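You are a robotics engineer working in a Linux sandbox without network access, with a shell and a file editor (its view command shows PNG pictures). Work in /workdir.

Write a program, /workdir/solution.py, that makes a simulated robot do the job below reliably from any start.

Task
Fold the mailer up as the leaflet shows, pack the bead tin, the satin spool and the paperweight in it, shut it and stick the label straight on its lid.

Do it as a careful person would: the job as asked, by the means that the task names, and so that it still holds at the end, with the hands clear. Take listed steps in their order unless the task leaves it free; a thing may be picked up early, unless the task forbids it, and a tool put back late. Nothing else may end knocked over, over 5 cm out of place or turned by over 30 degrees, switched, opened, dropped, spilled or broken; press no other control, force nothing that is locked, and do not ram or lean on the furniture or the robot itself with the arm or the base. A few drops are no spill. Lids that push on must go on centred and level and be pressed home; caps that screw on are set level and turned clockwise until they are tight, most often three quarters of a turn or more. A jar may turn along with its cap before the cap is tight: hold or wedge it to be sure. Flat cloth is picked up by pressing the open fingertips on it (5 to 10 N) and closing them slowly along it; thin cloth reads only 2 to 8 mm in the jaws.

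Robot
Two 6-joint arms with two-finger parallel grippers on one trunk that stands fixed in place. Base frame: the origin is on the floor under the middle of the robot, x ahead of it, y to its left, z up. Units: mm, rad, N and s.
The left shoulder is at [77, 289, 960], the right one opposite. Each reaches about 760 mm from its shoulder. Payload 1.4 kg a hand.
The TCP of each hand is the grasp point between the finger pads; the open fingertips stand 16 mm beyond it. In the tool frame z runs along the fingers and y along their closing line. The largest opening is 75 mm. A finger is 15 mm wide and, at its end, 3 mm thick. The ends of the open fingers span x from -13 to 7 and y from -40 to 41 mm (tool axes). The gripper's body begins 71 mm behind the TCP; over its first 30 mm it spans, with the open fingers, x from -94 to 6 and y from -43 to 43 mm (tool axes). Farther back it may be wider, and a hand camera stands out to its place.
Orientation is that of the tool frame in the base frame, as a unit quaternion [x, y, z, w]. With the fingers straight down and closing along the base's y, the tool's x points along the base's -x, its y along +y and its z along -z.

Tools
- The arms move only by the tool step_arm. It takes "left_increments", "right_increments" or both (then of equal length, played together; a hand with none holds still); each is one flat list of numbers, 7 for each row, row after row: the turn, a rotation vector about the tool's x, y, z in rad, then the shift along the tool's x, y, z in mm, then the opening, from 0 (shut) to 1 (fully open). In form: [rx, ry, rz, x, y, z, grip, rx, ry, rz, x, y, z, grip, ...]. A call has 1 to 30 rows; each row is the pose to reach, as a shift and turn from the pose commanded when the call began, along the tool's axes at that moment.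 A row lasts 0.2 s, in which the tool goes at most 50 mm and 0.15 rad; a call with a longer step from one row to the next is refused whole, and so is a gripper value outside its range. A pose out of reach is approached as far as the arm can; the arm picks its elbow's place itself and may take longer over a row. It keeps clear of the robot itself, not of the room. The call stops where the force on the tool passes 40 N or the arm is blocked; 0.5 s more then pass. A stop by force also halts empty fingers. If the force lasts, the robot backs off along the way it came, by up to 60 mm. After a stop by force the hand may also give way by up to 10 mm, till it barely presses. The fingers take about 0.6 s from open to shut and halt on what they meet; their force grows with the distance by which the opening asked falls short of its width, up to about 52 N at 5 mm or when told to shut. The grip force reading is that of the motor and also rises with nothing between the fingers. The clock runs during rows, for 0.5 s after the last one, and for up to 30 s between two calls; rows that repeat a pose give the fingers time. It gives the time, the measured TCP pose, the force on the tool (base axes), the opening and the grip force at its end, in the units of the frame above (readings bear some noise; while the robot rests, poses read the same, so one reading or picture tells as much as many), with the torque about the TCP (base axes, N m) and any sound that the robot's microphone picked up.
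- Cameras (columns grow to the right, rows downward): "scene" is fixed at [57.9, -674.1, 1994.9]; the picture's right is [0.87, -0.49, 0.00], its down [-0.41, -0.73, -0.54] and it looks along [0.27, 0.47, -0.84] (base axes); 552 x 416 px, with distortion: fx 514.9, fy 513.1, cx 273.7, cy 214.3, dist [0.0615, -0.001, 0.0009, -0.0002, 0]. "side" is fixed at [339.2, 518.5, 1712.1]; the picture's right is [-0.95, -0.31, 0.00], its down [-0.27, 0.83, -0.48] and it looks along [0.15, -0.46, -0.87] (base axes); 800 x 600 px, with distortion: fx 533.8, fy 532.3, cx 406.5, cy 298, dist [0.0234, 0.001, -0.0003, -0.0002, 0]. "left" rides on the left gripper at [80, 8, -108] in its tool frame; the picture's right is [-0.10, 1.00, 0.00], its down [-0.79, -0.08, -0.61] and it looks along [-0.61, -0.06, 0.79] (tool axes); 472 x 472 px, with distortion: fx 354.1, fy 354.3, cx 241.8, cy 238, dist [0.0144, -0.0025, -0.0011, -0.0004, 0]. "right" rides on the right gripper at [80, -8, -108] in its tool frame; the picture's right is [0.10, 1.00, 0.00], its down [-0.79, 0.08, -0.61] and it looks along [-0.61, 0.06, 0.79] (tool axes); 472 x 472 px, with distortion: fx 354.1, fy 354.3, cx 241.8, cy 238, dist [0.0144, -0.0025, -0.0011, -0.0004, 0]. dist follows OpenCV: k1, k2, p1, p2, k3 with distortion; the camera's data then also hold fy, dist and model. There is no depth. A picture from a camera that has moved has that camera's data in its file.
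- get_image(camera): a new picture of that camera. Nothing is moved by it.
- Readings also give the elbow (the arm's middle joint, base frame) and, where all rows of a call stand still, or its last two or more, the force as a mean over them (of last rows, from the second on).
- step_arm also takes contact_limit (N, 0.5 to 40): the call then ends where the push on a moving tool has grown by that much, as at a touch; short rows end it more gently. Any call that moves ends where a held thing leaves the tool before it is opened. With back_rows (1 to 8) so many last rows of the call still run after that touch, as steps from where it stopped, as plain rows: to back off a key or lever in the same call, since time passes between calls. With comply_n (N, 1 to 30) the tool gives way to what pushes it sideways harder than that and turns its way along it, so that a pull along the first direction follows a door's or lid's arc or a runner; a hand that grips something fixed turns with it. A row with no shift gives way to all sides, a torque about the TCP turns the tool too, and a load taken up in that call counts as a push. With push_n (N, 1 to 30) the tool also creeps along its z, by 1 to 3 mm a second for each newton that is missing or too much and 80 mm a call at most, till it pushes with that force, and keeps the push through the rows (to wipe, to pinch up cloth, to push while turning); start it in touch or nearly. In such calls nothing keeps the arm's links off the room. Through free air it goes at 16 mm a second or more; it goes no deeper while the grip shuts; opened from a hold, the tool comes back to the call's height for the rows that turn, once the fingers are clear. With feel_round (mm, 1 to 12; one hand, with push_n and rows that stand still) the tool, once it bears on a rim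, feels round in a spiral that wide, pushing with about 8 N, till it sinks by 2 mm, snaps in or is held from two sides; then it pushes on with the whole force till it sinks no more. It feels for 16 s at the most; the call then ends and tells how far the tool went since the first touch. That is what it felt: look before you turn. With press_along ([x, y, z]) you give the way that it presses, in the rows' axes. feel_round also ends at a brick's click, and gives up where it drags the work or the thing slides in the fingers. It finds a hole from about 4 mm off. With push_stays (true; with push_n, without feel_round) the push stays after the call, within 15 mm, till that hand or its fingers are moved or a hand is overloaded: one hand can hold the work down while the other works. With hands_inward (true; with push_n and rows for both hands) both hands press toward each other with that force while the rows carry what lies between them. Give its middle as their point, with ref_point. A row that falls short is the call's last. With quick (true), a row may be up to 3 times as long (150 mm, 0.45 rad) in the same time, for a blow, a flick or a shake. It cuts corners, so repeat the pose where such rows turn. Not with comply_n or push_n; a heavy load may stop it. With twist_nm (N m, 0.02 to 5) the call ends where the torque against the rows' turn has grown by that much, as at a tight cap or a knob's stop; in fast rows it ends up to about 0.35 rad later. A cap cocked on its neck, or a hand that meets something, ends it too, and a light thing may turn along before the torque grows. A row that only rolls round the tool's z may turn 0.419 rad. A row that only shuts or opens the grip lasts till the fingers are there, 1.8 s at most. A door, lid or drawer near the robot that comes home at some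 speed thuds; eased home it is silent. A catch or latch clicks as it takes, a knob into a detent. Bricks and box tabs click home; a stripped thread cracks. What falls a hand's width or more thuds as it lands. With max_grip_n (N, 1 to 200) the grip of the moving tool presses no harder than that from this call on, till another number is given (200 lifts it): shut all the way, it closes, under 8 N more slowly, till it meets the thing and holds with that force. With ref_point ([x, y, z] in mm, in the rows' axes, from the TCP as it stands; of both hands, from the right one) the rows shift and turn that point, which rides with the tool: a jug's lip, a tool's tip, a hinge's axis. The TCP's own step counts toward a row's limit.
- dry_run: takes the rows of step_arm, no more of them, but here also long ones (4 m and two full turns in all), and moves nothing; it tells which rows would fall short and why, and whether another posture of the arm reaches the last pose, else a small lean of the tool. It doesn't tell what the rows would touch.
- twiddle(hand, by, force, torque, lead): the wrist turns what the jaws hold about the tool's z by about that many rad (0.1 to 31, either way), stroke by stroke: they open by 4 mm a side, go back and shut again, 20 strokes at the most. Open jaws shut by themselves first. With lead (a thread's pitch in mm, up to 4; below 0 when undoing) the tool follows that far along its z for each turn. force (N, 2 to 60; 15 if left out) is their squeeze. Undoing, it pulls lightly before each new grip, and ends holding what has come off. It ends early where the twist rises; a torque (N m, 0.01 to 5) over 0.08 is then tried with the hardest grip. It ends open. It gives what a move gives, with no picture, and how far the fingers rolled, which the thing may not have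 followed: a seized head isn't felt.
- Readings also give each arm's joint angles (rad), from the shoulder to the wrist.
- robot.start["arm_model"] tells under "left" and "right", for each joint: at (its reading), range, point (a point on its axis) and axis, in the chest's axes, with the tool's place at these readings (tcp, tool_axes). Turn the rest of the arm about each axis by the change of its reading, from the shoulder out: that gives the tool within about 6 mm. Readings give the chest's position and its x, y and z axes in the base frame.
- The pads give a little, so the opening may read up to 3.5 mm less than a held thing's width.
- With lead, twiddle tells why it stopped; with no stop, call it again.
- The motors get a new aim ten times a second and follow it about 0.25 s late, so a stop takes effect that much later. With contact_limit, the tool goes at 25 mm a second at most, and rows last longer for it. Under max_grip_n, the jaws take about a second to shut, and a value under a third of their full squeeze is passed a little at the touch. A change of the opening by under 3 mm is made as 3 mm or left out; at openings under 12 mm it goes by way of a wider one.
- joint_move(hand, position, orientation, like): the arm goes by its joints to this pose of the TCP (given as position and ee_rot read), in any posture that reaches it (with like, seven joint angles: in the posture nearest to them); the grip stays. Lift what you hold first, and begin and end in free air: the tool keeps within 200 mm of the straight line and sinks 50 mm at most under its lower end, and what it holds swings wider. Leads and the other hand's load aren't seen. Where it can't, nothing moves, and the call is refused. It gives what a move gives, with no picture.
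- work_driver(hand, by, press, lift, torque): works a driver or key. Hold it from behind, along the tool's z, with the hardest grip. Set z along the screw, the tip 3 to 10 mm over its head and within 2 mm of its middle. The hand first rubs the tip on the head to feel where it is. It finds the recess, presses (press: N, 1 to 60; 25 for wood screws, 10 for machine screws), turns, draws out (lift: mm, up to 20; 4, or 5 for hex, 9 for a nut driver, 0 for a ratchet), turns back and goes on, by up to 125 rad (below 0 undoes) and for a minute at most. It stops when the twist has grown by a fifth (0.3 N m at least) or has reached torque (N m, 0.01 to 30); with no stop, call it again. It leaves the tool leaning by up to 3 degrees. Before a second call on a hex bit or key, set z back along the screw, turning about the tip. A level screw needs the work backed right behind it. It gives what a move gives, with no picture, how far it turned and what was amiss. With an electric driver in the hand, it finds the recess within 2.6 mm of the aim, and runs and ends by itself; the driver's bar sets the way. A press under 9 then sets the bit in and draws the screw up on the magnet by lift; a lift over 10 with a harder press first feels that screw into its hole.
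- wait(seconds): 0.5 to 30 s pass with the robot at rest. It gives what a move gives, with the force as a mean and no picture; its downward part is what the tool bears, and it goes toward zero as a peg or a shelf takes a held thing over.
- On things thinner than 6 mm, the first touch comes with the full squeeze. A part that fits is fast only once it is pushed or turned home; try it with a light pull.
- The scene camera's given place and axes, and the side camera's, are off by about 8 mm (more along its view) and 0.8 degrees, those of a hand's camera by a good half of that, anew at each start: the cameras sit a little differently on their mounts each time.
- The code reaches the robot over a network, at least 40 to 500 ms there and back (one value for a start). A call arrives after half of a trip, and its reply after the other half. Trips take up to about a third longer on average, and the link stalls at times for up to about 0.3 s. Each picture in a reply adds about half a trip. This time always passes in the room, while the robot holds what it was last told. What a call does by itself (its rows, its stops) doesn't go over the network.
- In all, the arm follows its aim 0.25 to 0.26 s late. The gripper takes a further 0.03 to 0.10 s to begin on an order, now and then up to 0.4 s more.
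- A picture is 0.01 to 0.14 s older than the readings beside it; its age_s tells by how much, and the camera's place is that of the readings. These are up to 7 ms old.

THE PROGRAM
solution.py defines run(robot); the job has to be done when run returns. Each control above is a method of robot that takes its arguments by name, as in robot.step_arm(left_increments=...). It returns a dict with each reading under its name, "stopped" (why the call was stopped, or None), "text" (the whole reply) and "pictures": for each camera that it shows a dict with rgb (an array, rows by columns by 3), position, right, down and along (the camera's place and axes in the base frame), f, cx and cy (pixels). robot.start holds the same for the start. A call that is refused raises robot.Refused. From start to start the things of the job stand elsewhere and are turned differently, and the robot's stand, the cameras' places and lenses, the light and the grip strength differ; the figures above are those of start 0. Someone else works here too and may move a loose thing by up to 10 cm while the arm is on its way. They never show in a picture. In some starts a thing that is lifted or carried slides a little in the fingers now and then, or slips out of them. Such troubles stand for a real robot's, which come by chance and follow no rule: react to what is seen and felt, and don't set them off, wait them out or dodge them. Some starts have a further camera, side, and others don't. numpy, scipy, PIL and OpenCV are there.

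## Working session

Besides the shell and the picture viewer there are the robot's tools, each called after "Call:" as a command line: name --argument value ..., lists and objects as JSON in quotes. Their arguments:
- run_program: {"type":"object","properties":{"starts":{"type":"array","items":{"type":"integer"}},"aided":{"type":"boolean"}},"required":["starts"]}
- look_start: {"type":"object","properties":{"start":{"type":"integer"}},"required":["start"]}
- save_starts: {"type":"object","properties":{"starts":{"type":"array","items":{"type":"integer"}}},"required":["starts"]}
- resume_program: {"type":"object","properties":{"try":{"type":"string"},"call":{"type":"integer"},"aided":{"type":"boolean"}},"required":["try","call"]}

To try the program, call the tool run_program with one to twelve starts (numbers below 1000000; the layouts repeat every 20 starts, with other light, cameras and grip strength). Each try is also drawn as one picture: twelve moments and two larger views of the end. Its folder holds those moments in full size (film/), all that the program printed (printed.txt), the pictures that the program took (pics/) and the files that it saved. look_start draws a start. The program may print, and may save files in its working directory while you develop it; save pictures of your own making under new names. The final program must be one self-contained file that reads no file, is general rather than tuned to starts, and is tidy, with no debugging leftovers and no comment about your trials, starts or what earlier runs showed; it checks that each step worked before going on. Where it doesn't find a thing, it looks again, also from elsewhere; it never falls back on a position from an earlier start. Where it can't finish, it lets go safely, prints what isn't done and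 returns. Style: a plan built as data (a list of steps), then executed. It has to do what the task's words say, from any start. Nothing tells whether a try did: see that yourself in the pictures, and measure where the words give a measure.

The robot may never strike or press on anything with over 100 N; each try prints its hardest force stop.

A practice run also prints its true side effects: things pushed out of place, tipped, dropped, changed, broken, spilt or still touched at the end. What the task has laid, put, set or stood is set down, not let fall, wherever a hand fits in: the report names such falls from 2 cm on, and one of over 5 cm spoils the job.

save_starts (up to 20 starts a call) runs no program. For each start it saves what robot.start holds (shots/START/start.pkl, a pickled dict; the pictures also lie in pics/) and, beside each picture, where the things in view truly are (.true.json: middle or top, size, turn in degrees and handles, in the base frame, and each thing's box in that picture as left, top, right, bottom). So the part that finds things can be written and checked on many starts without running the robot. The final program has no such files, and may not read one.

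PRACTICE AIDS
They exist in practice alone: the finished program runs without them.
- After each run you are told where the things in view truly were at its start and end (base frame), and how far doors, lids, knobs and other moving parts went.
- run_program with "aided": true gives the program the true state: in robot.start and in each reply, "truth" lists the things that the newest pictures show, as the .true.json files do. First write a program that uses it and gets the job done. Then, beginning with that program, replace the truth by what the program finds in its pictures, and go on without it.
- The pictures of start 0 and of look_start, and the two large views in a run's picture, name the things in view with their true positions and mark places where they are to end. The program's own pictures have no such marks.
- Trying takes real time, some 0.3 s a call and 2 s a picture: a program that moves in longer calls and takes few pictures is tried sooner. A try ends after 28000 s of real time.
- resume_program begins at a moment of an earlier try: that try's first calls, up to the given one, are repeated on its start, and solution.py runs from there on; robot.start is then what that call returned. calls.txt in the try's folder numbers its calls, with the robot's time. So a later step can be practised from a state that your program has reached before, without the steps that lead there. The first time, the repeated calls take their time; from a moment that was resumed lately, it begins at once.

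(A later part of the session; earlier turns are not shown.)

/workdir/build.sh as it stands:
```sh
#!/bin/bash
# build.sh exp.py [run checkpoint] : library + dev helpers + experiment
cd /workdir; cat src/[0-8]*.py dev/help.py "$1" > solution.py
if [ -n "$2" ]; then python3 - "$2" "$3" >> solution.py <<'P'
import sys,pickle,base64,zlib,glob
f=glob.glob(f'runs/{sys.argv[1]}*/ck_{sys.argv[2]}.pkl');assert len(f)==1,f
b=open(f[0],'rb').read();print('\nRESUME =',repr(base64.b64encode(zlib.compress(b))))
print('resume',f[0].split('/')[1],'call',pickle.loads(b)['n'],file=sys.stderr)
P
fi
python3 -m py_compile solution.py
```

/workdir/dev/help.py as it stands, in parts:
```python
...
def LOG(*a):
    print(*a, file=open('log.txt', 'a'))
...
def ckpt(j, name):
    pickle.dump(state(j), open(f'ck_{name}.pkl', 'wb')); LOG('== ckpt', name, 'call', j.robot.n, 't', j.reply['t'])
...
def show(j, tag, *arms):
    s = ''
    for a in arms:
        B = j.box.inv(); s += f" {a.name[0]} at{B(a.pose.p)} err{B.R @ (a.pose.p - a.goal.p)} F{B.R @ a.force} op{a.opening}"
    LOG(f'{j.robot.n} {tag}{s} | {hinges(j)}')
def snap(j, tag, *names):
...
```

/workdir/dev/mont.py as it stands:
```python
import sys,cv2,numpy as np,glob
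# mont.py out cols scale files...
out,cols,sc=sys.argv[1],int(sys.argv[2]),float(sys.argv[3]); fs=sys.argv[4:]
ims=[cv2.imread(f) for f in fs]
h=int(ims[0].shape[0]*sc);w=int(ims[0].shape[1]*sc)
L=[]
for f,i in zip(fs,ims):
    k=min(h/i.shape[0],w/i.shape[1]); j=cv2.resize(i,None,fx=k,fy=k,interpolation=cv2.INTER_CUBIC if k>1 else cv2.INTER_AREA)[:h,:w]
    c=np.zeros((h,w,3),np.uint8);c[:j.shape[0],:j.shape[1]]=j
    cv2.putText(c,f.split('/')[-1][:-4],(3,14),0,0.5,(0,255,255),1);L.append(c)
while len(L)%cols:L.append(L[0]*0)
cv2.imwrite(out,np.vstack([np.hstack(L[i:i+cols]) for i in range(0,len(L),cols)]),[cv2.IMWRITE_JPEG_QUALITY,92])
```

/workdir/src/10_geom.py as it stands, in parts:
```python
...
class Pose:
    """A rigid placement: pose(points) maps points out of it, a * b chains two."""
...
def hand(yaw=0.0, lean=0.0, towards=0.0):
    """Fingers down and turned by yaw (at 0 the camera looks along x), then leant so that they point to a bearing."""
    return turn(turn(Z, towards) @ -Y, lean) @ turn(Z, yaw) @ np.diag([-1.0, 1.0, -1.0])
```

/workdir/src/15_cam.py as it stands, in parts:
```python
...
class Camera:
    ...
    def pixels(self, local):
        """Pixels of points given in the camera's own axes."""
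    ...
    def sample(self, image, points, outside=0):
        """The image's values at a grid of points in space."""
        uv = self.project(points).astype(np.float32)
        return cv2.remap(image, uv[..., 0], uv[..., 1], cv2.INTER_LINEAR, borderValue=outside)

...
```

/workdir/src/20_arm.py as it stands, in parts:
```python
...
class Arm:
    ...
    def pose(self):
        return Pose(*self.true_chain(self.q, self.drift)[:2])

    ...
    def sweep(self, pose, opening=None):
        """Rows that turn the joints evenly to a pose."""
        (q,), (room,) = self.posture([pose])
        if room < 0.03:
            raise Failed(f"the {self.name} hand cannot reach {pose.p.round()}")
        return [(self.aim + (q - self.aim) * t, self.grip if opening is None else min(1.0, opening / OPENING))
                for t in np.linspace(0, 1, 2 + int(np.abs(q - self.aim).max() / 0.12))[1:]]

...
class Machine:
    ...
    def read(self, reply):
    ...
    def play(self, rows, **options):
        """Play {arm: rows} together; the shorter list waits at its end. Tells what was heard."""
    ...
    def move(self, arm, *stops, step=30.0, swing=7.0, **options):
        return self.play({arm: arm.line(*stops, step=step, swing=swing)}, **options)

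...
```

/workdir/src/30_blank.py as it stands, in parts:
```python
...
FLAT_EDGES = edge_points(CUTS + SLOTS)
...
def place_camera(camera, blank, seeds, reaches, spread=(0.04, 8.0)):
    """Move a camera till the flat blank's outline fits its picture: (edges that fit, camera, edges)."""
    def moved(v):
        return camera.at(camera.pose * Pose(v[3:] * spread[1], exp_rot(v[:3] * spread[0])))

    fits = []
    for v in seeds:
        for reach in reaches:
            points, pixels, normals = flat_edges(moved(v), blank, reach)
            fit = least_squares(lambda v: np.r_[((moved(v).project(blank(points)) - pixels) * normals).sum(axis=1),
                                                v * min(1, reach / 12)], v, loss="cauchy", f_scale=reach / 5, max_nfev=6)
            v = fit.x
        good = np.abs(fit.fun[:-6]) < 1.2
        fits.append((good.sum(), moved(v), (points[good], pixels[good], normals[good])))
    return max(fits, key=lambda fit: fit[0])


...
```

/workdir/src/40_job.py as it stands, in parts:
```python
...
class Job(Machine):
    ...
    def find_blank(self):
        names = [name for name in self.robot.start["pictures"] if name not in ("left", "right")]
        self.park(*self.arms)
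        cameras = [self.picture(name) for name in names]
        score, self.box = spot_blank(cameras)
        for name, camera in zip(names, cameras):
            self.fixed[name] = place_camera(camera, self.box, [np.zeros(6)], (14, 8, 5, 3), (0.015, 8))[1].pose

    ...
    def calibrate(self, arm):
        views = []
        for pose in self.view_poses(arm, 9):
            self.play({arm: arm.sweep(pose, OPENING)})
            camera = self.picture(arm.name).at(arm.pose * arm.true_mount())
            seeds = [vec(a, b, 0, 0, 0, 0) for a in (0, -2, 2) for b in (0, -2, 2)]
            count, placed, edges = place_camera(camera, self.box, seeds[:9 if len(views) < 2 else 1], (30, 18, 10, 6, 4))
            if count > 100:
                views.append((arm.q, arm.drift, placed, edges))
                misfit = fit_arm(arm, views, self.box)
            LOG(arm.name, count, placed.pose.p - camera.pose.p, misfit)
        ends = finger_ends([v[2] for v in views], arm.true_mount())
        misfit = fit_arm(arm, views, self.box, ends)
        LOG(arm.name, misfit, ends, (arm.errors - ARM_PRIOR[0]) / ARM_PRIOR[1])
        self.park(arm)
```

Call:
run_program --starts '[14]' --aided true

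```text
start 14: the program ran to its end; ended at 115 s after 89 calls; force stops 0; side effects: none; picture: runs/006_start14/film.png
truly, at the start (base frame, mm): mailer middle [356.0, 108.0, 741.0], turned -88.0 degrees; bead tin middle [399.0, -214.0, 758.0], turned -74.0 degrees; mailer inside top [360.0, 108.0, 743.0], turned -88.0 degrees; satin spool middle [312.0, -230.0, 758.0], turned -74.0 degrees; paperweight middle [482.0, -185.0, 758.0], turned -68.0 degrees; label middle [371.0, 424.0, 815.0], turned -107.0 degrees; mailer left outer wall middle [352.0, 228.0, 741.0], turned to -0.0 degrees (shut 90.0, open 0.0); mailer left wall top middle [350.0, 263.0, 741.0], turned to 0.0 degrees (shut 90.0, open 0.0); mailer left front ear middle [268.0, 213.0, 741.0], turned to -0.0 degrees (shut 90.0, open 0.0); mailer left back ear middle [436.0, 220.0, 741.0], turned to 0.0 degrees (shut 90.0, open 0.0); mailer front wall middle [271.0, 105.0, 741.0], turned to 0.0 degrees (shut 90.0, open 0.0); mailer left inner wall middle [349.0, 297.0, 741.0], turned to 0.0 degrees (shut 90.0, open 0.0); mailer back wall middle [442.0, 111.0, 741.0], turned to -0.0 degrees (shut 90.0, open 0.0); mailer left lid wing middle [522.0, 215.0, 741.0], turned to 0.0 degrees (shut 90.0, open 0.0); mailer lid middle [526.0, 115.0, 741.0], turned to -0.0 degrees (shut 90.0, open 0.0); mailer right outer wall middle [361.0, -12.0, 741.0], turned to -0.0 degrees (shut 90.0, open 0.0)
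truly, at the end (base frame, mm): mailer middle [356.0, 108.0, 742.0], turned -88.0 degrees; bead tin middle [399.0, -214.0, 758.0], turned -74.0 degrees; mailer inside top [360.0, 108.0, 743.0], turned -88.0 degrees; satin spool middle [312.0, -230.0, 758.0], turned -74.0 degrees; paperweight middle [482.0, -185.0, 758.0], turned -68.0 degrees; label middle [371.0, 424.0, 815.0], turned -107.0 degrees; label feeder middle [408.0, 412.0, 777.0], turned -107.0 degrees; mailer left inner wall middle [349.0, 297.0, 742.0], turned to -0.0 degrees (shut 90.0, open 0.0); mailer left wall top middle [350.0, 263.0, 742.0], turned to -0.0 degrees (shut 90.0, open 0.0); mailer left outer wall middle [352.0, 228.0, 742.0], turned to 0.0 degrees (shut 90.0, open 0.0); order picking board middle [398.0, -209.0, 744.0], turned -74.0 degrees; mailer left front ear middle [268.0, 214.0, 742.0], turned to 0.0 degrees (shut 90.0, open 0.0); mailer left back ear middle [436.0, 220.0, 742.0], turned to 0.0 degrees (shut 90.0, open 0.0); mailer left lid wing middle [522.0, 215.0, 742.0], turned to 0.0 degrees (shut 90.0, open 0.0); mailer front wall middle [271.0, 105.0, 742.0], turned to 0.0 degrees (shut 90.0, open 0.0); mailer right inner wall middle [364.0, -81.0, 742.0], turned to -0.0 degrees (shut 90.0, open 0.0)
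truly, parts that move: mailer left outer wall turns from 90 (shut) to 0 (open) degrees: -0 at the start, -0 to -0 on the way, 0 at the end; mailer left wall top turns from 90 (shut) to 0 (open) degrees: 0 at the start, 0 to 0 on the way, -0 at the end; mailer left front ear turns from 90 (shut) to 0 (open) degrees: -0 at the start, -0 to -0 on the way, 0 at the end; mailer left back ear turns from 90 (shut) to 0 (open) degrees: 0 at the start, 0 to 0 on the way, 0 at the end; mailer front wall turns from 90 (shut) to 0 (open) degrees: 0 at the start, 0 to 0 on the way, 0 at the end; mailer left inner wall turns from 90 (shut) to 0 (open) degrees: 0 at the start, 0 to 0 on the way, -0 at the end; mailer back wall turns from 90 (shut) to 0 (open) degrees: -0 at the start, -0 to -0 on the way, 0 at the end; mailer left lid wing turns from 90 (shut) to 0 (open) degrees: 0 at the start, 0 to 0 on the way, 0 at the end
```

```bash
cd /workdir; d=$(ls -d runs/* | tail -1); cat $d/log.txt
```

```text
left 150 [-12.4 -12.7   5.5] 0.3524010608044507
left 245 [-3.6 -3.6  7.5] 0.34702133271558566
left 196 [-0.6 -1.5  0.3] 0.3445685614905686
left 320 [-1.4 -0.5 -0.5] 0.3545365001040182
left 148 [-1.2 -1.1 -0.9] 0.759054373236536
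left 197 [-0.5  2.2  0.2] 0.7358038564404199
left 308 [ 3.  -0.1  0.4] 0.7632110394445848
left 144 [-2.3  1.8  0.5] 0.7809794530340768
left 226 [-0.3  0.6 -2.2] 0.7773013165269081
left 0.8343740407665589 [[149.4 205.6]
 [342.3 189.2]] [ 0.4  0.1 -0.2 -1.2  0.3 -1.   0.  -0.3  0.2  0.3 -0.5 -0.3 -0.2 -0.1 -0.  -1.2 -0.1  0.4  0.4 -0.7 -0.1 -0.7]
right 287 [ 3.6  0.1 20.9] 0.2394011009891266
right 208 [ 0.6 -3.3  0.7] 0.29122268164203097
right 254 [ 0.6  0.7 -1.1] 0.340947585479461
right 180 [-1.2  2.8  1.4] 0.6643910898756948
right 102 [-8.1 14.1 -5.5] 3.2277871299628016
right 254 [-1.5 35.2  8.3] 5.62716331230205
right 217 [10.4 -1.   7.2] 5.27821877432721
right 249 [ 8.9 -8.8 -9. ] 5.228122101333055
right 148 [11.7 -3.5  7.8] 5.243616496030005
right 5.4734356367096275 [[160.3 189.4]
 [341.4 204.6]] [ 0.2  8.7 -1.6  0.2  0.9 -0.5 -3.7  3.1 -1.8  0.7 -2.2 -2.4  8.  -2.4  0.  -0.5  0.5  4.4 -4.5 -8.9 -9.5 10.2]
== ckpt cal call 41 t 63.8
43 z20 l at[ 0.1 39.2 20.2] err[ 0.1 -0.8  0.2] F[ 0.7 -0.4  1.2] op0.0 | M[356.0, 108.0, 741.0] 2 tilt0 
44 z12 l at[-0.9 39.4 11.3] err[-0.9 -0.6 -0.7] F[-0.5  0.4  0.9] op0.0 | M[356.0, 108.0, 741.0] 2 tilt0 
45 z8 l at[-0.4 39.3  8. ] err[-0.4 -0.7 -0. ] F[-1.5  0.4  0.9] op0.0 | M[356.0, 108.0, 741.0] 2 tilt0 
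46 z6 l at[-0.5 38.6  5.2] err[-0.5 -1.4 -0.8] F[-4.   3.1  2.6] op0.0 | M[356.0, 108.0, 741.0] 2 tilt0 
47 z4 l at[-1.1 39.4  3.1] err[-1.1 -0.6 -0.9] F[-1.8 -0.2  1.3] op0.0 | M[356.0, 108.0, 741.0] 2 tilt0 
48 z2 l at[-0.9 39.5  3.1] err[-0.9 -0.5  1.1] F[-0.3  0.   1.2] op0.0 | M[356.0, 108.0, 741.0] 2 tilt0 
49 z0 l at[-0.9 39.7  3.1] err[-0.9 -0.3  3.1] F[-1.3 -0.1  2.5] op0.0 | M[356.0, 108.0, 741.0] 2 tilt0 
50 z-2 l at[-1.  39.1  2.9] err[-1.  -0.9  4.9] F[-2.6  0.7  3.6] op0.0 | M[356.0, 108.0, 741.0] 2 tilt0 
51 z-4 l at[-1.1 39.2  2.9] err[-1.1 -0.8  6.9] F[-1.9  0.7  5.5] op0.0 | M[356.0, 108.0, 741.0] 2 tilt0 
52 z-8 l at[-1.1 39.2  2.8] err[-1.1 -0.8 10.8] F[-2.8  1.5  8.8] op0.0 | M[356.0, 108.0, 741.0] 2 tilt0 
53 z-12 l at[-1.  39.4  2.8] err[-1.  -0.6 14.8] F[-2.   1.3  9.7] op0.0 | M[356.0, 108.0, 741.0] 2 tilt0 
54 up l at[ 0.9 39.4 30.8] err[ 0.9 -0.6  0.8] F[-0.2  0.3 -1.8] op0.0 | M[356.0, 108.0, 741.0] 2 tilt0 
55 (20, 0, 0) l at[18.9 36.6 30.8] err[-1.1 -3.4  0.8] F[-5.5  2.9  1.8] op0.0 | M[356.0, 108.0, 741.0] 2 tilt0 
56 (0, 0, 0) l at[ 1.1 39.6 28.5] err[ 1.1 -0.4 -1.5] F[ 6.2 -2.7 -2. ] op0.0 | M[356.0, 108.0, 741.0] 2 tilt0 
57 (0, 20, 0) l at[-1.2 57.8 27.8] err[-1.2 -2.2 -2.2] F[ 5.2 -3.  -1.3] op0.0 | M[356.0, 108.0, 741.0] 2 tilt0 
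58 (0, 0, 0) l at[-1.2 39.9 29.1] err[-1.2 -0.1 -1. ] F[-5.9  3.6  1.2] op0.0 | M[356.0, 108.0, 741.0] 2 tilt0 
59 (3, 0, 0) l at[ 1.6 38.1 28.9] err[-1.4 -1.9 -1.1] F[-1.8  1.3  0.8] op0.0 | M[356.0, 108.0, 741.0] 2 tilt0 
60 (0, 0, 0) l at[-0.9 39.1 27.6] err[-0.9 -0.9 -2.4] F[ 3.4 -0.8 -1.7] op0.0 | M[356.0, 108.0, 741.0] 2 tilt0 
61 (0, 3, 0) l at[-1.4 40.9 28.2] err[-1.4 -2.1 -1.8] F[ 2.1 -1.4 -1.1] op0.0 | M[356.0, 108.0, 741.0] 2 tilt0 
62 (0, 0, 3) l at[-1.2 39.7 31. ] err[-1.2 -0.3 -2. ] F[-4.7  3.2 -0.6] op0.0 | M[356.0, 108.0, 741.0] 2 tilt0 
63 (0, 0, 0) l at[ 0.9 39.2 29.4] err[ 0.9 -0.9 -0.6] F[ 1.5 -1.1  1.5] op0.0 | M[356.0, 108.0, 741.0] 2 tilt0 
67 z20 r at[ -0.5 -39.8  20.6] err[-0.5  0.2  0.6] F[-1.9 -1.   0.8] op0.0 | M[356.0, 108.0, 741.0] 2 tilt0 
68 z12 r at[ -1.7 -41.1  10.8] err[-1.7 -1.1 -1.2] F[-3.1 -3.1  0.4] op0.0 | M[356.0, 108.0, 741.0] 2 tilt0 
69 z8 r at[ -1.5 -40.8   7.4] err[-1.5 -0.8 -0.6] F[-0.5 -1.1  0.8] op0.0 | M[356.0, 108.0, 741.0] 2 tilt0 
70 z6 r at[ -1.  -39.9   6.2] err[-1.   0.1  0.2] F[-1.9 -2.3  0.2] op0.0 | M[356.0, 108.0, 741.0] 2 tilt0 
71 z4 r at[ -0.6 -40.3   4.3] err[-0.6 -0.3  0.3] F[ 4.8  5.7 -0.2] op0.0 | M[356.0, 108.0, 741.0] 2 tilt0 
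72 z2 r at[ -2.  -41.1   0.9] err[-2.  -1.1 -1.1] F[-3.2 -3.5  0.6] op0.0 | M[356.0, 108.0, 741.0] 2 tilt0 
73 z0 r at[ -1.1 -40.    0.2] err[-1.1  0.   0.2] F[-0.2  0.6  1.2] op0.0 | M[356.0, 108.0, 741.0] 2 tilt0 
74 z-2 r at[ -1.2 -40.2  -0.8] err[-1.2 -0.2  1.2] F[-2.4 -2.6  1. ] op0.0 | M[356.0, 108.0, 741.0] 2 tilt0 
75 z-4 r at[ -1.2 -40.1  -1.2] err[-1.2 -0.1  2.8] F[-2.1 -2.7  2. ] op0.0 | M[356.0, 108.0, 741.0] 2 tilt0 
76 z-8 r at[ -0.4 -40.   -0.8] err[-0.4  0.   7.2] F[8.4 9.1 2. ] op0.0 | M[356.0, 108.0, 741.0] 2 tilt0 
77 z-12 r at[ -0.9 -39.5  -1.1] err[-0.9  0.5 10.9] F[6.9 6.6 2.7] op0.0 | M[356.0, 108.0, 741.0] 2 tilt0 
78 up r at[ -2.5 -40.9  27. ] err[-2.5 -0.9 -3. ] F[-1.8 -1.6 -1.6] op0.0 | M[356.0, 108.0, 742.0] 2 tilt0 
79 (20, 0, 0) r at[ 19.  -40.3  29.6] err[-1.  -0.3 -0.4] F[-11.7  -9.2  -0.4] op0.0 | M[356.0, 108.0, 742.0] 2 tilt0 
80 (0, 0, 0) r at[  2.5 -38.9  30.6] err[2.4 1.1 0.6] F[ 0.5 -1.7  0.7] op0.0 | M[356.0, 108.0, 742.0] 2 tilt0 
81 (0, 20, 0) r at[ -1.1 -21.6  28.4] err[-1.1 -1.6 -1.6] F[-8.5 -8.4 -0.1] op0.0 | M[356.0, 108.0, 742.0] 2 tilt0 
82 (0, 0, 0) r at[  0.7 -37.4  30.4] err[0.7 2.6 0.4] F[ 8.9  7.8 -0.1] op0.0 | M[356.0, 108.0, 742.0] 2 tilt0 
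83 (3, 0, 0) r at[  3.  -40.1  30. ] err[ 0.  -0.1  0. ] F[-6.3 -5.8  0.5] op0.0 | M[356.0, 108.0, 742.0] 2 tilt0 
84 (0, 0, 0) r at[  0.3 -41.8  27.5] err[ 0.3 -1.8 -2.5] F[10.3 10.2 -1.7] op0.0 | M[356.0, 108.0, 742.0] 2 tilt0 
85 (0, 3, 0) r at[  0.7 -38.4  30.2] err[ 0.7 -1.4  0.2] F[-9.4 -9.6  0.3] op0.0 | M[356.0, 108.0, 742.0] 2 tilt0 
86 (0, 0, 3) r at[ -1.5 -41.5  30.3] err[-1.5 -1.5 -2.7] F[ 8.6  9.6 -1. ] op0.0 | M[356.0, 108.0, 742.0] 2 tilt0 
87 (0, 0, 0) r at[ -2.1 -41.4  26. ] err[-2.1 -1.4 -4. ] F[ 7.9  8.  -1.6] op0.0 | M[356.0, 108.0, 742.0] 2 tilt0 
```

```bash
cd /workdir; python3 - <<'E'
import re
s=open('src/30_blank.py').read()
s=s.replace('''    """Move a camera till the flat blank's outline fits its picture: (edges that fit, camera, edges)."""''','''    """Move a camera till the flat blank's outline fits its picture: (share of the edges that fit, camera, edges)."""''')
s=s.replace('''        fits.append((good.sum(), moved(v), (points[good], pixels[good], normals[good])))
''','''        in_view = np.sum(moved(v).sample(1 - camera.hidden, blank(FLAT_EDGES[0])[None]) > 0)
        fits.append((good.sum() / max(in_view, 120), moved(v), (points[good], pixels[good], normals[good])))
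        if fits[-1][0] > 0.85:
            break
''')
open('src/30_blank.py','w').write(s)
s=open('src/40_job.py').read()
s=s.replace('''            count, placed, edges = place_camera(camera, self.box, seeds[:9 if len(views) < 2 else 1], (30, 18, 10, 6, 4))
            if count > 100:''','''            count, placed, edges = place_camera(camera, self.box, seeds, (30 if len(views) < 3 else 14, 14, 8, 5, 4))
            if count > 0.7:''')
s=s.replace("LOG(arm.name, count, placed.pose.p - camera.pose.p, misfit)","LOG(arm.name, round(count, 2), placed.pose.p - camera.pose.p, round(misfit, 2))")
open('src/40_job.py','w').write(s)
E
cat > dev/e2.py <<'E'
def experiment(j):
    if not j.resumed:
        j.find_blank()
        for a in j.arms: j.calibrate(a)
        ckpt(j,'cal')
    B=j.box; L,R=j.arms
    P=lambda x,y,z,R=hand(): B*Pose((x,y,z),R)
    # right holds the floor
    H=hand(60,15,60)
    j.play({R:R.sweep(P(0,-30,80,H),0)}); j.move(R,P(0,-30,10,H),P(0,-30,-10,H),step=15); show(j,'hold',R)
    # left: side wall, by its edge
    H=hand(0,15,-90)
    j.play({L:L.sweep(P(0,232,80,H),0)}); j.move(L,P(0,232,10,H),P(0,232,-2,H),step=15); show(j,'down',L)
    snap(j,'a','left','side')
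    for y in (226,222,218,214):
        j.move(L,P(0,y,-2,H)); show(j,f'y{y}',L)
    for y,z in ((214,2),(214,5),(214,10),(212,20),(200,40)):
        j.move(L,P(0,y,z,H)); show(j,f'y{y} z{z}',L)
    snap(j,'b','left','side')
    j.move(L,P(0,240,60,H)); show(j,'away',L)
E
./build.sh dev/e2.py
```

```text
(no output)
```

Call:
run_program --starts '[14]' --aided true

```text
start 14: the program ran to its end; ended at 46 s after 30 calls; force stops 0; side effects: none; picture: runs/007_start14/film.png
truly, at the start (base frame, mm): mailer middle [356.0, 108.0, 741.0], turned -88.0 degrees; bead tin middle [399.0, -214.0, 758.0], turned -74.0 degrees; mailer inside top [360.0, 108.0, 743.0], turned -88.0 degrees; satin spool middle [312.0, -230.0, 758.0], turned -74.0 degrees; paperweight middle [482.0, -185.0, 758.0], turned -68.0 degrees; label middle [371.0, 424.0, 815.0], turned -107.0 degrees; mailer left outer wall middle [352.0, 228.0, 741.0], turned to -0.0 degrees (shut 90.0, open 0.0); mailer left wall top middle [350.0, 263.0, 741.0], turned to 0.0 degrees (shut 90.0, open 0.0); mailer left front ear middle [268.0, 213.0, 741.0], turned to -0.0 degrees (shut 90.0, open 0.0); mailer left back ear middle [436.0, 220.0, 741.0], turned to 0.0 degrees (shut 90.0, open 0.0); mailer front wall middle [271.0, 105.0, 741.0], turned to 0.0 degrees (shut 90.0, open 0.0); mailer left inner wall middle [349.0, 297.0, 741.0], turned to 0.0 degrees (shut 90.0, open 0.0); mailer back wall middle [442.0, 111.0, 741.0], turned to -0.0 degrees (shut 90.0, open 0.0); mailer left lid wing middle [522.0, 215.0, 741.0], turned to 0.0 degrees (shut 90.0, open 0.0); mailer lid middle [526.0, 115.0, 741.0], turned to -0.0 degrees (shut 90.0, open 0.0); mailer right outer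 wall middle [361.0, -12.0, 741.0], turned to -0.0 degrees (shut 90.0, open 0.0)
truly, at the end (base frame, mm): mailer middle [356.0, 108.0, 741.0], turned -88.0 degrees; bead tin middle [399.0, -214.0, 758.0], turned -74.0 degrees; mailer inside top [360.0, 108.0, 743.0], turned -88.0 degrees; satin spool middle [312.0, -230.0, 758.0], turned -74.0 degrees; paperweight middle [482.0, -185.0, 758.0], turned -68.0 degrees; label middle [371.0, 424.0, 815.0], turned -107.0 degrees; mailer right outer wall middle [361.0, -12.0, 741.0], turned to -0.0 degrees (shut 90.0, open 0.0); mailer right wall top middle [362.0, -47.0, 741.0], turned to 0.0 degrees (shut 90.0, open 0.0); mailer right back ear middle [445.0, 3.0, 741.0], turned to 0.0 degrees (shut 90.0, open 0.0); mailer right front ear middle [277.0, -4.0, 741.0], turned to -0.0 degrees (shut 90.0, open 0.0); mailer right inner wall middle [364.0, -81.0, 741.0], turned to 0.0 degrees (shut 90.0, open 0.0); mailer back wall middle [442.0, 111.0, 741.0], turned to -0.0 degrees (shut 90.0, open 0.0); mailer front wall middle [271.0, 105.0, 741.0], turned to 0.0 degrees (shut 90.0, open 0.0); mailer right lid wing middle [530.0, 15.0, 741.0], turned to 0.0 degrees (shut 90.0, open 0.0); mailer lid middle [526.0, 115.0, 741.0], turned to -0.0 degrees (shut 90.0, open 0.0); label feeder middle [408.0, 412.0, 777.0], turned -107.0 degrees
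truly, parts that move: mailer left outer wall turns from 90 (shut) to 0 (open) degrees: -0 at the start, -0 to -0 on the way, -0 at the end; mailer left wall top turns from 90 (shut) to 0 (open) degrees: 0 at the start, 0 to 0 on the way, 0 at the end; mailer left front ear turns from 90 (shut) to 0 (open) degrees: -0 at the start, -0 to -0 on the way, -0 at the end; mailer left back ear turns from 90 (shut) to 0 (open) degrees: 0 at the start, 0 to 0 on the way, 0 at the end; mailer front wall turns from 90 (shut) to 0 (open) degrees: 0 at the start, 0 to 0 on the way, 0 at the end; mailer left inner wall turns from 90 (shut) to 0 (open) degrees: 0 at the start, 0 to 0 on the way, 0 at the end; mailer back wall turns from 90 (shut) to 0 (open) degrees: -0 at the start, -0 to -0 on the way, -0 at the end; mailer left lid wing turns from 90 (shut) to 0 (open) degrees: 0 at the start, 0 to 0 on the way, 0 at the end
EXC
```

```bash
cd /workdir; cat > last.sh <<'E'
#!/bin/bash
# last.sh [cols scale] : log and montage of the last run
cd /workdir; d=$(ls -d runs/* | tail -1); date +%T; echo $d; cut -c1-${W:-330} $d/log.txt | tail -n ${N:-60}
ls $d/s*_*.png >/dev/null 2>&1 && python3 dev/mont.py v/m.jpg ${1:-4} ${2:-0.85} $(ls $d/s[0-9]*.png)
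E
chmod +x last.sh; ./last.sh
```

```text
23:04:58
runs/007_start14
left 0.74 [-12.5 -12.6   6. ] 0.41
left 0.89 [-4.2 -3.6  6.3] 0.41
left 0.94 [-0.8 -1.4 -1.1] 0.4
left 0.9 [-2.7  0.8 -1.5] 0.39
left 0.96 [-0.6 -1.9 -0.7] 0.92
left 0.97 [-0.6  2.6 -0.2] 0.88
left 0.96 [ 2.6 -0.3  0.1] 0.9
left 0.98 [-2.2  4.7  0.6] 0.94
left 0.98 [-0.5  0.3 -2.5] 0.99
left 1.0659179388905367 [[149.4 205.6]
 [342.3 189.2]] [ 0.4  0.2 -0.1 -1.3  0.3 -1.  -0.2 -0.1  0.   0.3 -0.5 -0.3 -0.2 -0.1 -0.  -1.2 -0.1  0.4  0.1 -1.  -0.3 -0.7]
right 0.82 [ 3.8  0.  21. ] 0.22
right 0.98 [ 0.6 -3.4  0.7] 0.33
right 0.9 [ 1.1  0.8 -1.1] 0.48
right 0.81 [-3.1  5.5  2.3] 1.08
Traceback (most recent call last):
  File "solution.py", line 590, in run
    experiment(j)
    ~~~~~~~~~~^^^
  File "solution.py", line 596, in experiment
    for a in j.arms: j.calibrate(a)
                     ~~~~~~~~~~~^^^
  File "solution.py", line 504, in calibrate
    self.play({arm: arm.sweep(pose, OPENING)})
                    ~~~~~~~~~^^^^^^^^^^^^^^^
  File "solution.py", line 276, in sweep
    raise Failed(f"the {self.name} hand cannot reach {pose.p.round()}")
<run_path>.Failed: the right hand cannot reach [436.  64. 850.]
```

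View /workdir/v/m.jpg

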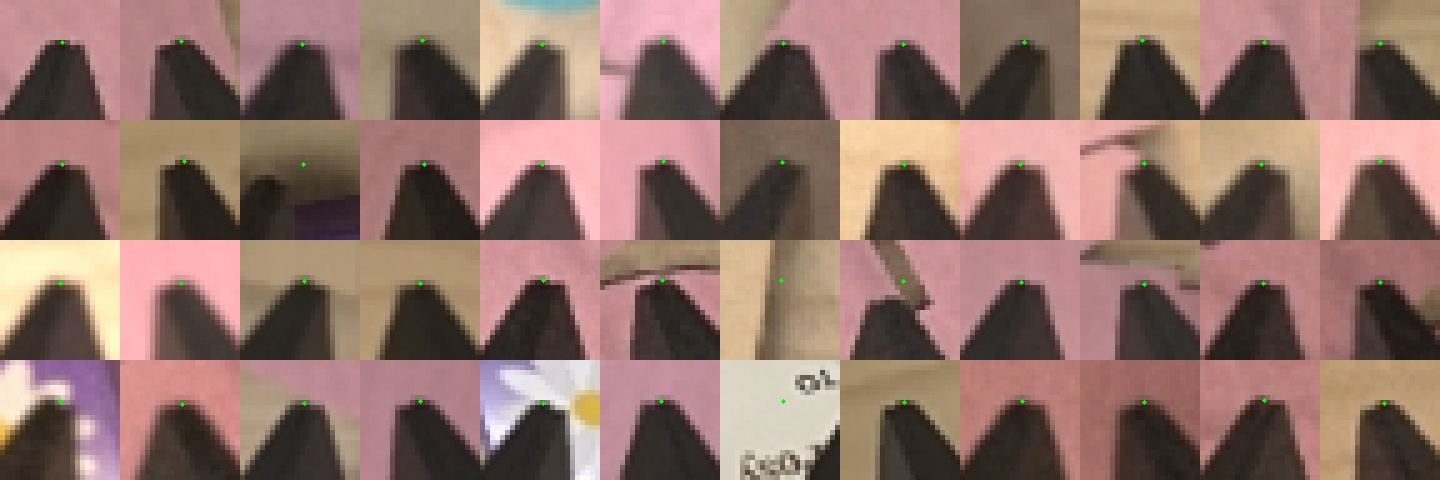

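```bash
cd /workdir; ls; ls src dev runs; cat build.sh last.sh; cat src/10_geom.py src/15_cam.py
```

```text
__pycache__
build.sh
calib1.py
calib2.py
dev
fitshape.py
hin.py
last.sh
ov.py
pics
runs
shots
solution.py
src
start0
t1.py
v
dev:
cam.py
e1.py
e2.py
help.py
kin.py
lib0.py
mont.py
shape.py

runs:
002_start0
003_start0
004_start1
005_start1
005_start14
006_start14
007_start14

src:
10_geom.py
15_cam.py
20_arm.py
30_blank.py
40_job.py
#!/bin/bash
# build.sh exp.py [run checkpoint] : library + dev helpers + experiment
cd /workdir; cat src/[0-8]*.py dev/help.py "$1" > solution.py
if [ -n "$2" ]; then python3 - "$2" "$3" >> solution.py <<'P'
import sys,pickle,base64,zlib,glob
f=glob.glob(f'runs/{sys.argv[1]}*/ck_{sys.argv[2]}.pkl');assert len(f)==1,f
b=open(f[0],'rb').read();print('\nRESUME =',repr(base64.b64encode(zlib.compress(b))))
print('resume',f[0].split('/')[1],'call',pickle.loads(b)['n'],file=sys.stderr)
P
fi
python3 -m py_compile solution.py
#!/bin/bash
# last.sh [cols scale] : log and montage of the last run
cd /workdir; d=$(ls -d runs/* | tail -1); date +%T; echo $d; cut -c1-${W:-330} $d/log.txt | tail -n ${N:-60}
ls $d/s*_*.png >/dev/null 2>&1 && python3 dev/mont.py v/m.jpg ${1:-4} ${2:-0.85} $(ls $d/s[0-9]*.png)
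"""Fold the mailer, pack it, shut it and label it.

Units are mm, degrees (for card and hand angles) and rad (for joints). The flat blank serves as the target by which
both arms and all cameras are calibrated; from then on poses are those of the true fingertips.
"""
import copy

import cv2
import numpy as np
from scipy.ndimage import map_coordinates
from scipy.optimize import least_squares
from scipy.spatial.transform import Rotation

TABLE = 740.0                       # height of the table's top
X, Y, Z = np.eye(3)


class Failed(Exception):
    """A step did not do what it should."""


# ---------------------------------------------------------------- geometry

def vec(*v):
    return np.array(v, float)


def unit(v):
    return v / (np.linalg.norm(v, axis=-1, keepdims=True) + 1e-12)


def turn(axis, degrees):
    return Rotation.from_rotvec(np.radians(degrees) * unit(np.asarray(axis, float))).as_matrix()


def exp_rot(v):
    return Rotation.from_rotvec(v).as_matrix()


def log_rot(R):
    return Rotation.from_matrix(R).as_rotvec()


def sind(a):
    return np.sin(np.radians(a))


def cosd(a):
    return np.cos(np.radians(a))


def wrap(degrees, period=360.0):
    return (degrees + period / 2) % period - period / 2


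class Pose:
    """A rigid placement: pose(points) maps points out of it, a * b chains two."""

    def __init__(self, p=(0, 0, 0), R=np.eye(3)):
        self.p, self.R = np.array(p, float), np.array(R, float)

    def __call__(self, points):
        return np.asarray(points, float) @ self.R.T + self.p

    def __mul__(self, other):
        return Pose(self(other.p), self.R @ other.R)

    def inv(self):
        return Pose(-self.R.T @ self.p, self.R.T)

    def shifted(self, d):
        return Pose(self.p + d, self.R)

    def towards(self, other, t):
        return Pose(self.p + (other.p - self.p) * t, self.R @ exp_rot(log_rot(self.R.T @ other.R) * t))

    @property
    def yaw(self):
        return np.degrees(np.arctan2(self.R[1, 0], self.R[0, 0]))


def flat(x, y, yaw, z=TABLE):
    return Pose((x, y, z), turn(Z, yaw))


def hinge(point, axis, degrees):
    R = turn(axis, degrees)
    return Pose(point - R @ point, R)


def hand(yaw=0.0, lean=0.0, towards=0.0):
    """Fingers down and turned by yaw (at 0 the camera looks along x), then leant so that they point to a bearing."""
    return turn(turn(Z, towards) @ -Y, lean) @ turn(Z, yaw) @ np.diag([-1.0, 1.0, -1.0])


# ---------------------------------------------------------------- cameras

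class Camera:
    """One picture with its lens and place."""

    def __init__(self, data):
        axes = np.array([data["right"], data["down"], data["along"]], float).T
        self.pose = Pose(data["position"], Rotation.from_matrix(axes).as_matrix())
        self.focal, self.centre = vec(data["f"], data.get("fy", data["f"])), vec(data["cx"], data["cy"])
        self.dist = np.array(data.get("dist", np.zeros(5)), float)
        self.rgb = np.ascontiguousarray(data["rgb"])
        logs = np.log(self.rgb.astype(np.float32) + 4)
        self.pink = logs[..., 0] + logs[..., 2] - 2 * logs[..., 1]
        dark = cv2.morphologyEx((self.rgb.max(axis=2) < 70).astype(np.uint8), cv2.MORPH_OPEN, np.ones((5, 5)))
        self.hidden = cv2.dilate(dark, np.ones((5, 5)))

    def at(self, pose):
        other = copy.copy(self)
        other.pose = pose
        return other

    def pixels(self, local):
        """Pixels of points given in the camera's own axes."""
        x, y = (local[..., i] / np.maximum(local[..., 2], 1.0) for i in (0, 1))
        r2 = np.minimum(x * x + y * y, 3.0)
        k1, k2, p1, p2, _ = self.dist
        radial = 1 + k1 * r2 + k2 * r2 * r2
        return np.stack([x * radial + 2 * p1 * x * y + p2 * (r2 + 2 * x * x),
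                         y * radial + 2 * p2 * x * y + p1 * (r2 + 2 * y * y)], axis=-1) * self.focal + self.centre

    def project(self, points):
        return self.pixels((np.asarray(points, float) - self.pose.p) @ self.pose.R)

    def on_level(self, pixels, z):
        """Where the pixels' rays meet a level plane."""
        K = np.array([[self.focal[0], 0, self.centre[0]], [0, self.focal[1], self.centre[1]], [0, 0, 1]])
        xy = cv2.undistortPoints(np.asarray(pixels, float).reshape(-1, 1, 2), K, self.dist).reshape(-1, 2)
        rays = np.c_[xy, np.ones(len(xy))] @ self.pose.R.T
        return self.pose.p + rays * (z - self.pose.p[2]) / rays[:, 2:]

    def sample(self, image, points, outside=0):
        """The image's values at a grid of points in space."""
        uv = self.project(points).astype(np.float32)
        return cv2.remap(image, uv[..., 0], uv[..., 1], cv2.INTER_LINEAR, borderValue=outside)

    def card_edges(self, points, along, outward, reach):
        """Seek the step from card to no card across each projected edge point: (found, pixel, normal)."""
        uv = self.project(points)
        tangent = unit(self.project(points + 0.5 * along) - uv)
        normal = np.c_[-tangent[:, 1], tangent[:, 0]]
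        normal *= np.sign(((self.project(points + outward) - uv) * normal).sum(axis=1))[:, None]
        t = np.arange(-reach - 1.5, reach + 1.6, 0.5)
        grid = (uv[:, None] + t[:, None] * normal[:, None])[..., ::-1].transpose(2, 0, 1)
        value, hidden = map_coordinates(self.pink, grid, order=1), map_coordinates(self.hidden, grid, order=0, cval=1) > 0
        step, t = np.where(hidden[:, :-6] | hidden[:, 6:], 0, value[:, :-6] - value[:, 6:]), t[3:-3]
        best = np.argmax(step * (1 - 0.3 * np.abs(t) / reach), axis=1)
        peak = step[np.arange(len(best)), best]
        weight = np.clip(step - 0.6 * peak[:, None], 0, None) * (np.abs(t - t[best, None]) < 3)
        offset = (weight * t).sum(axis=1) / (weight.sum(axis=1) + 1e-9)
        return peak > 0.2, uv + offset[:, None] * normal, normal
```

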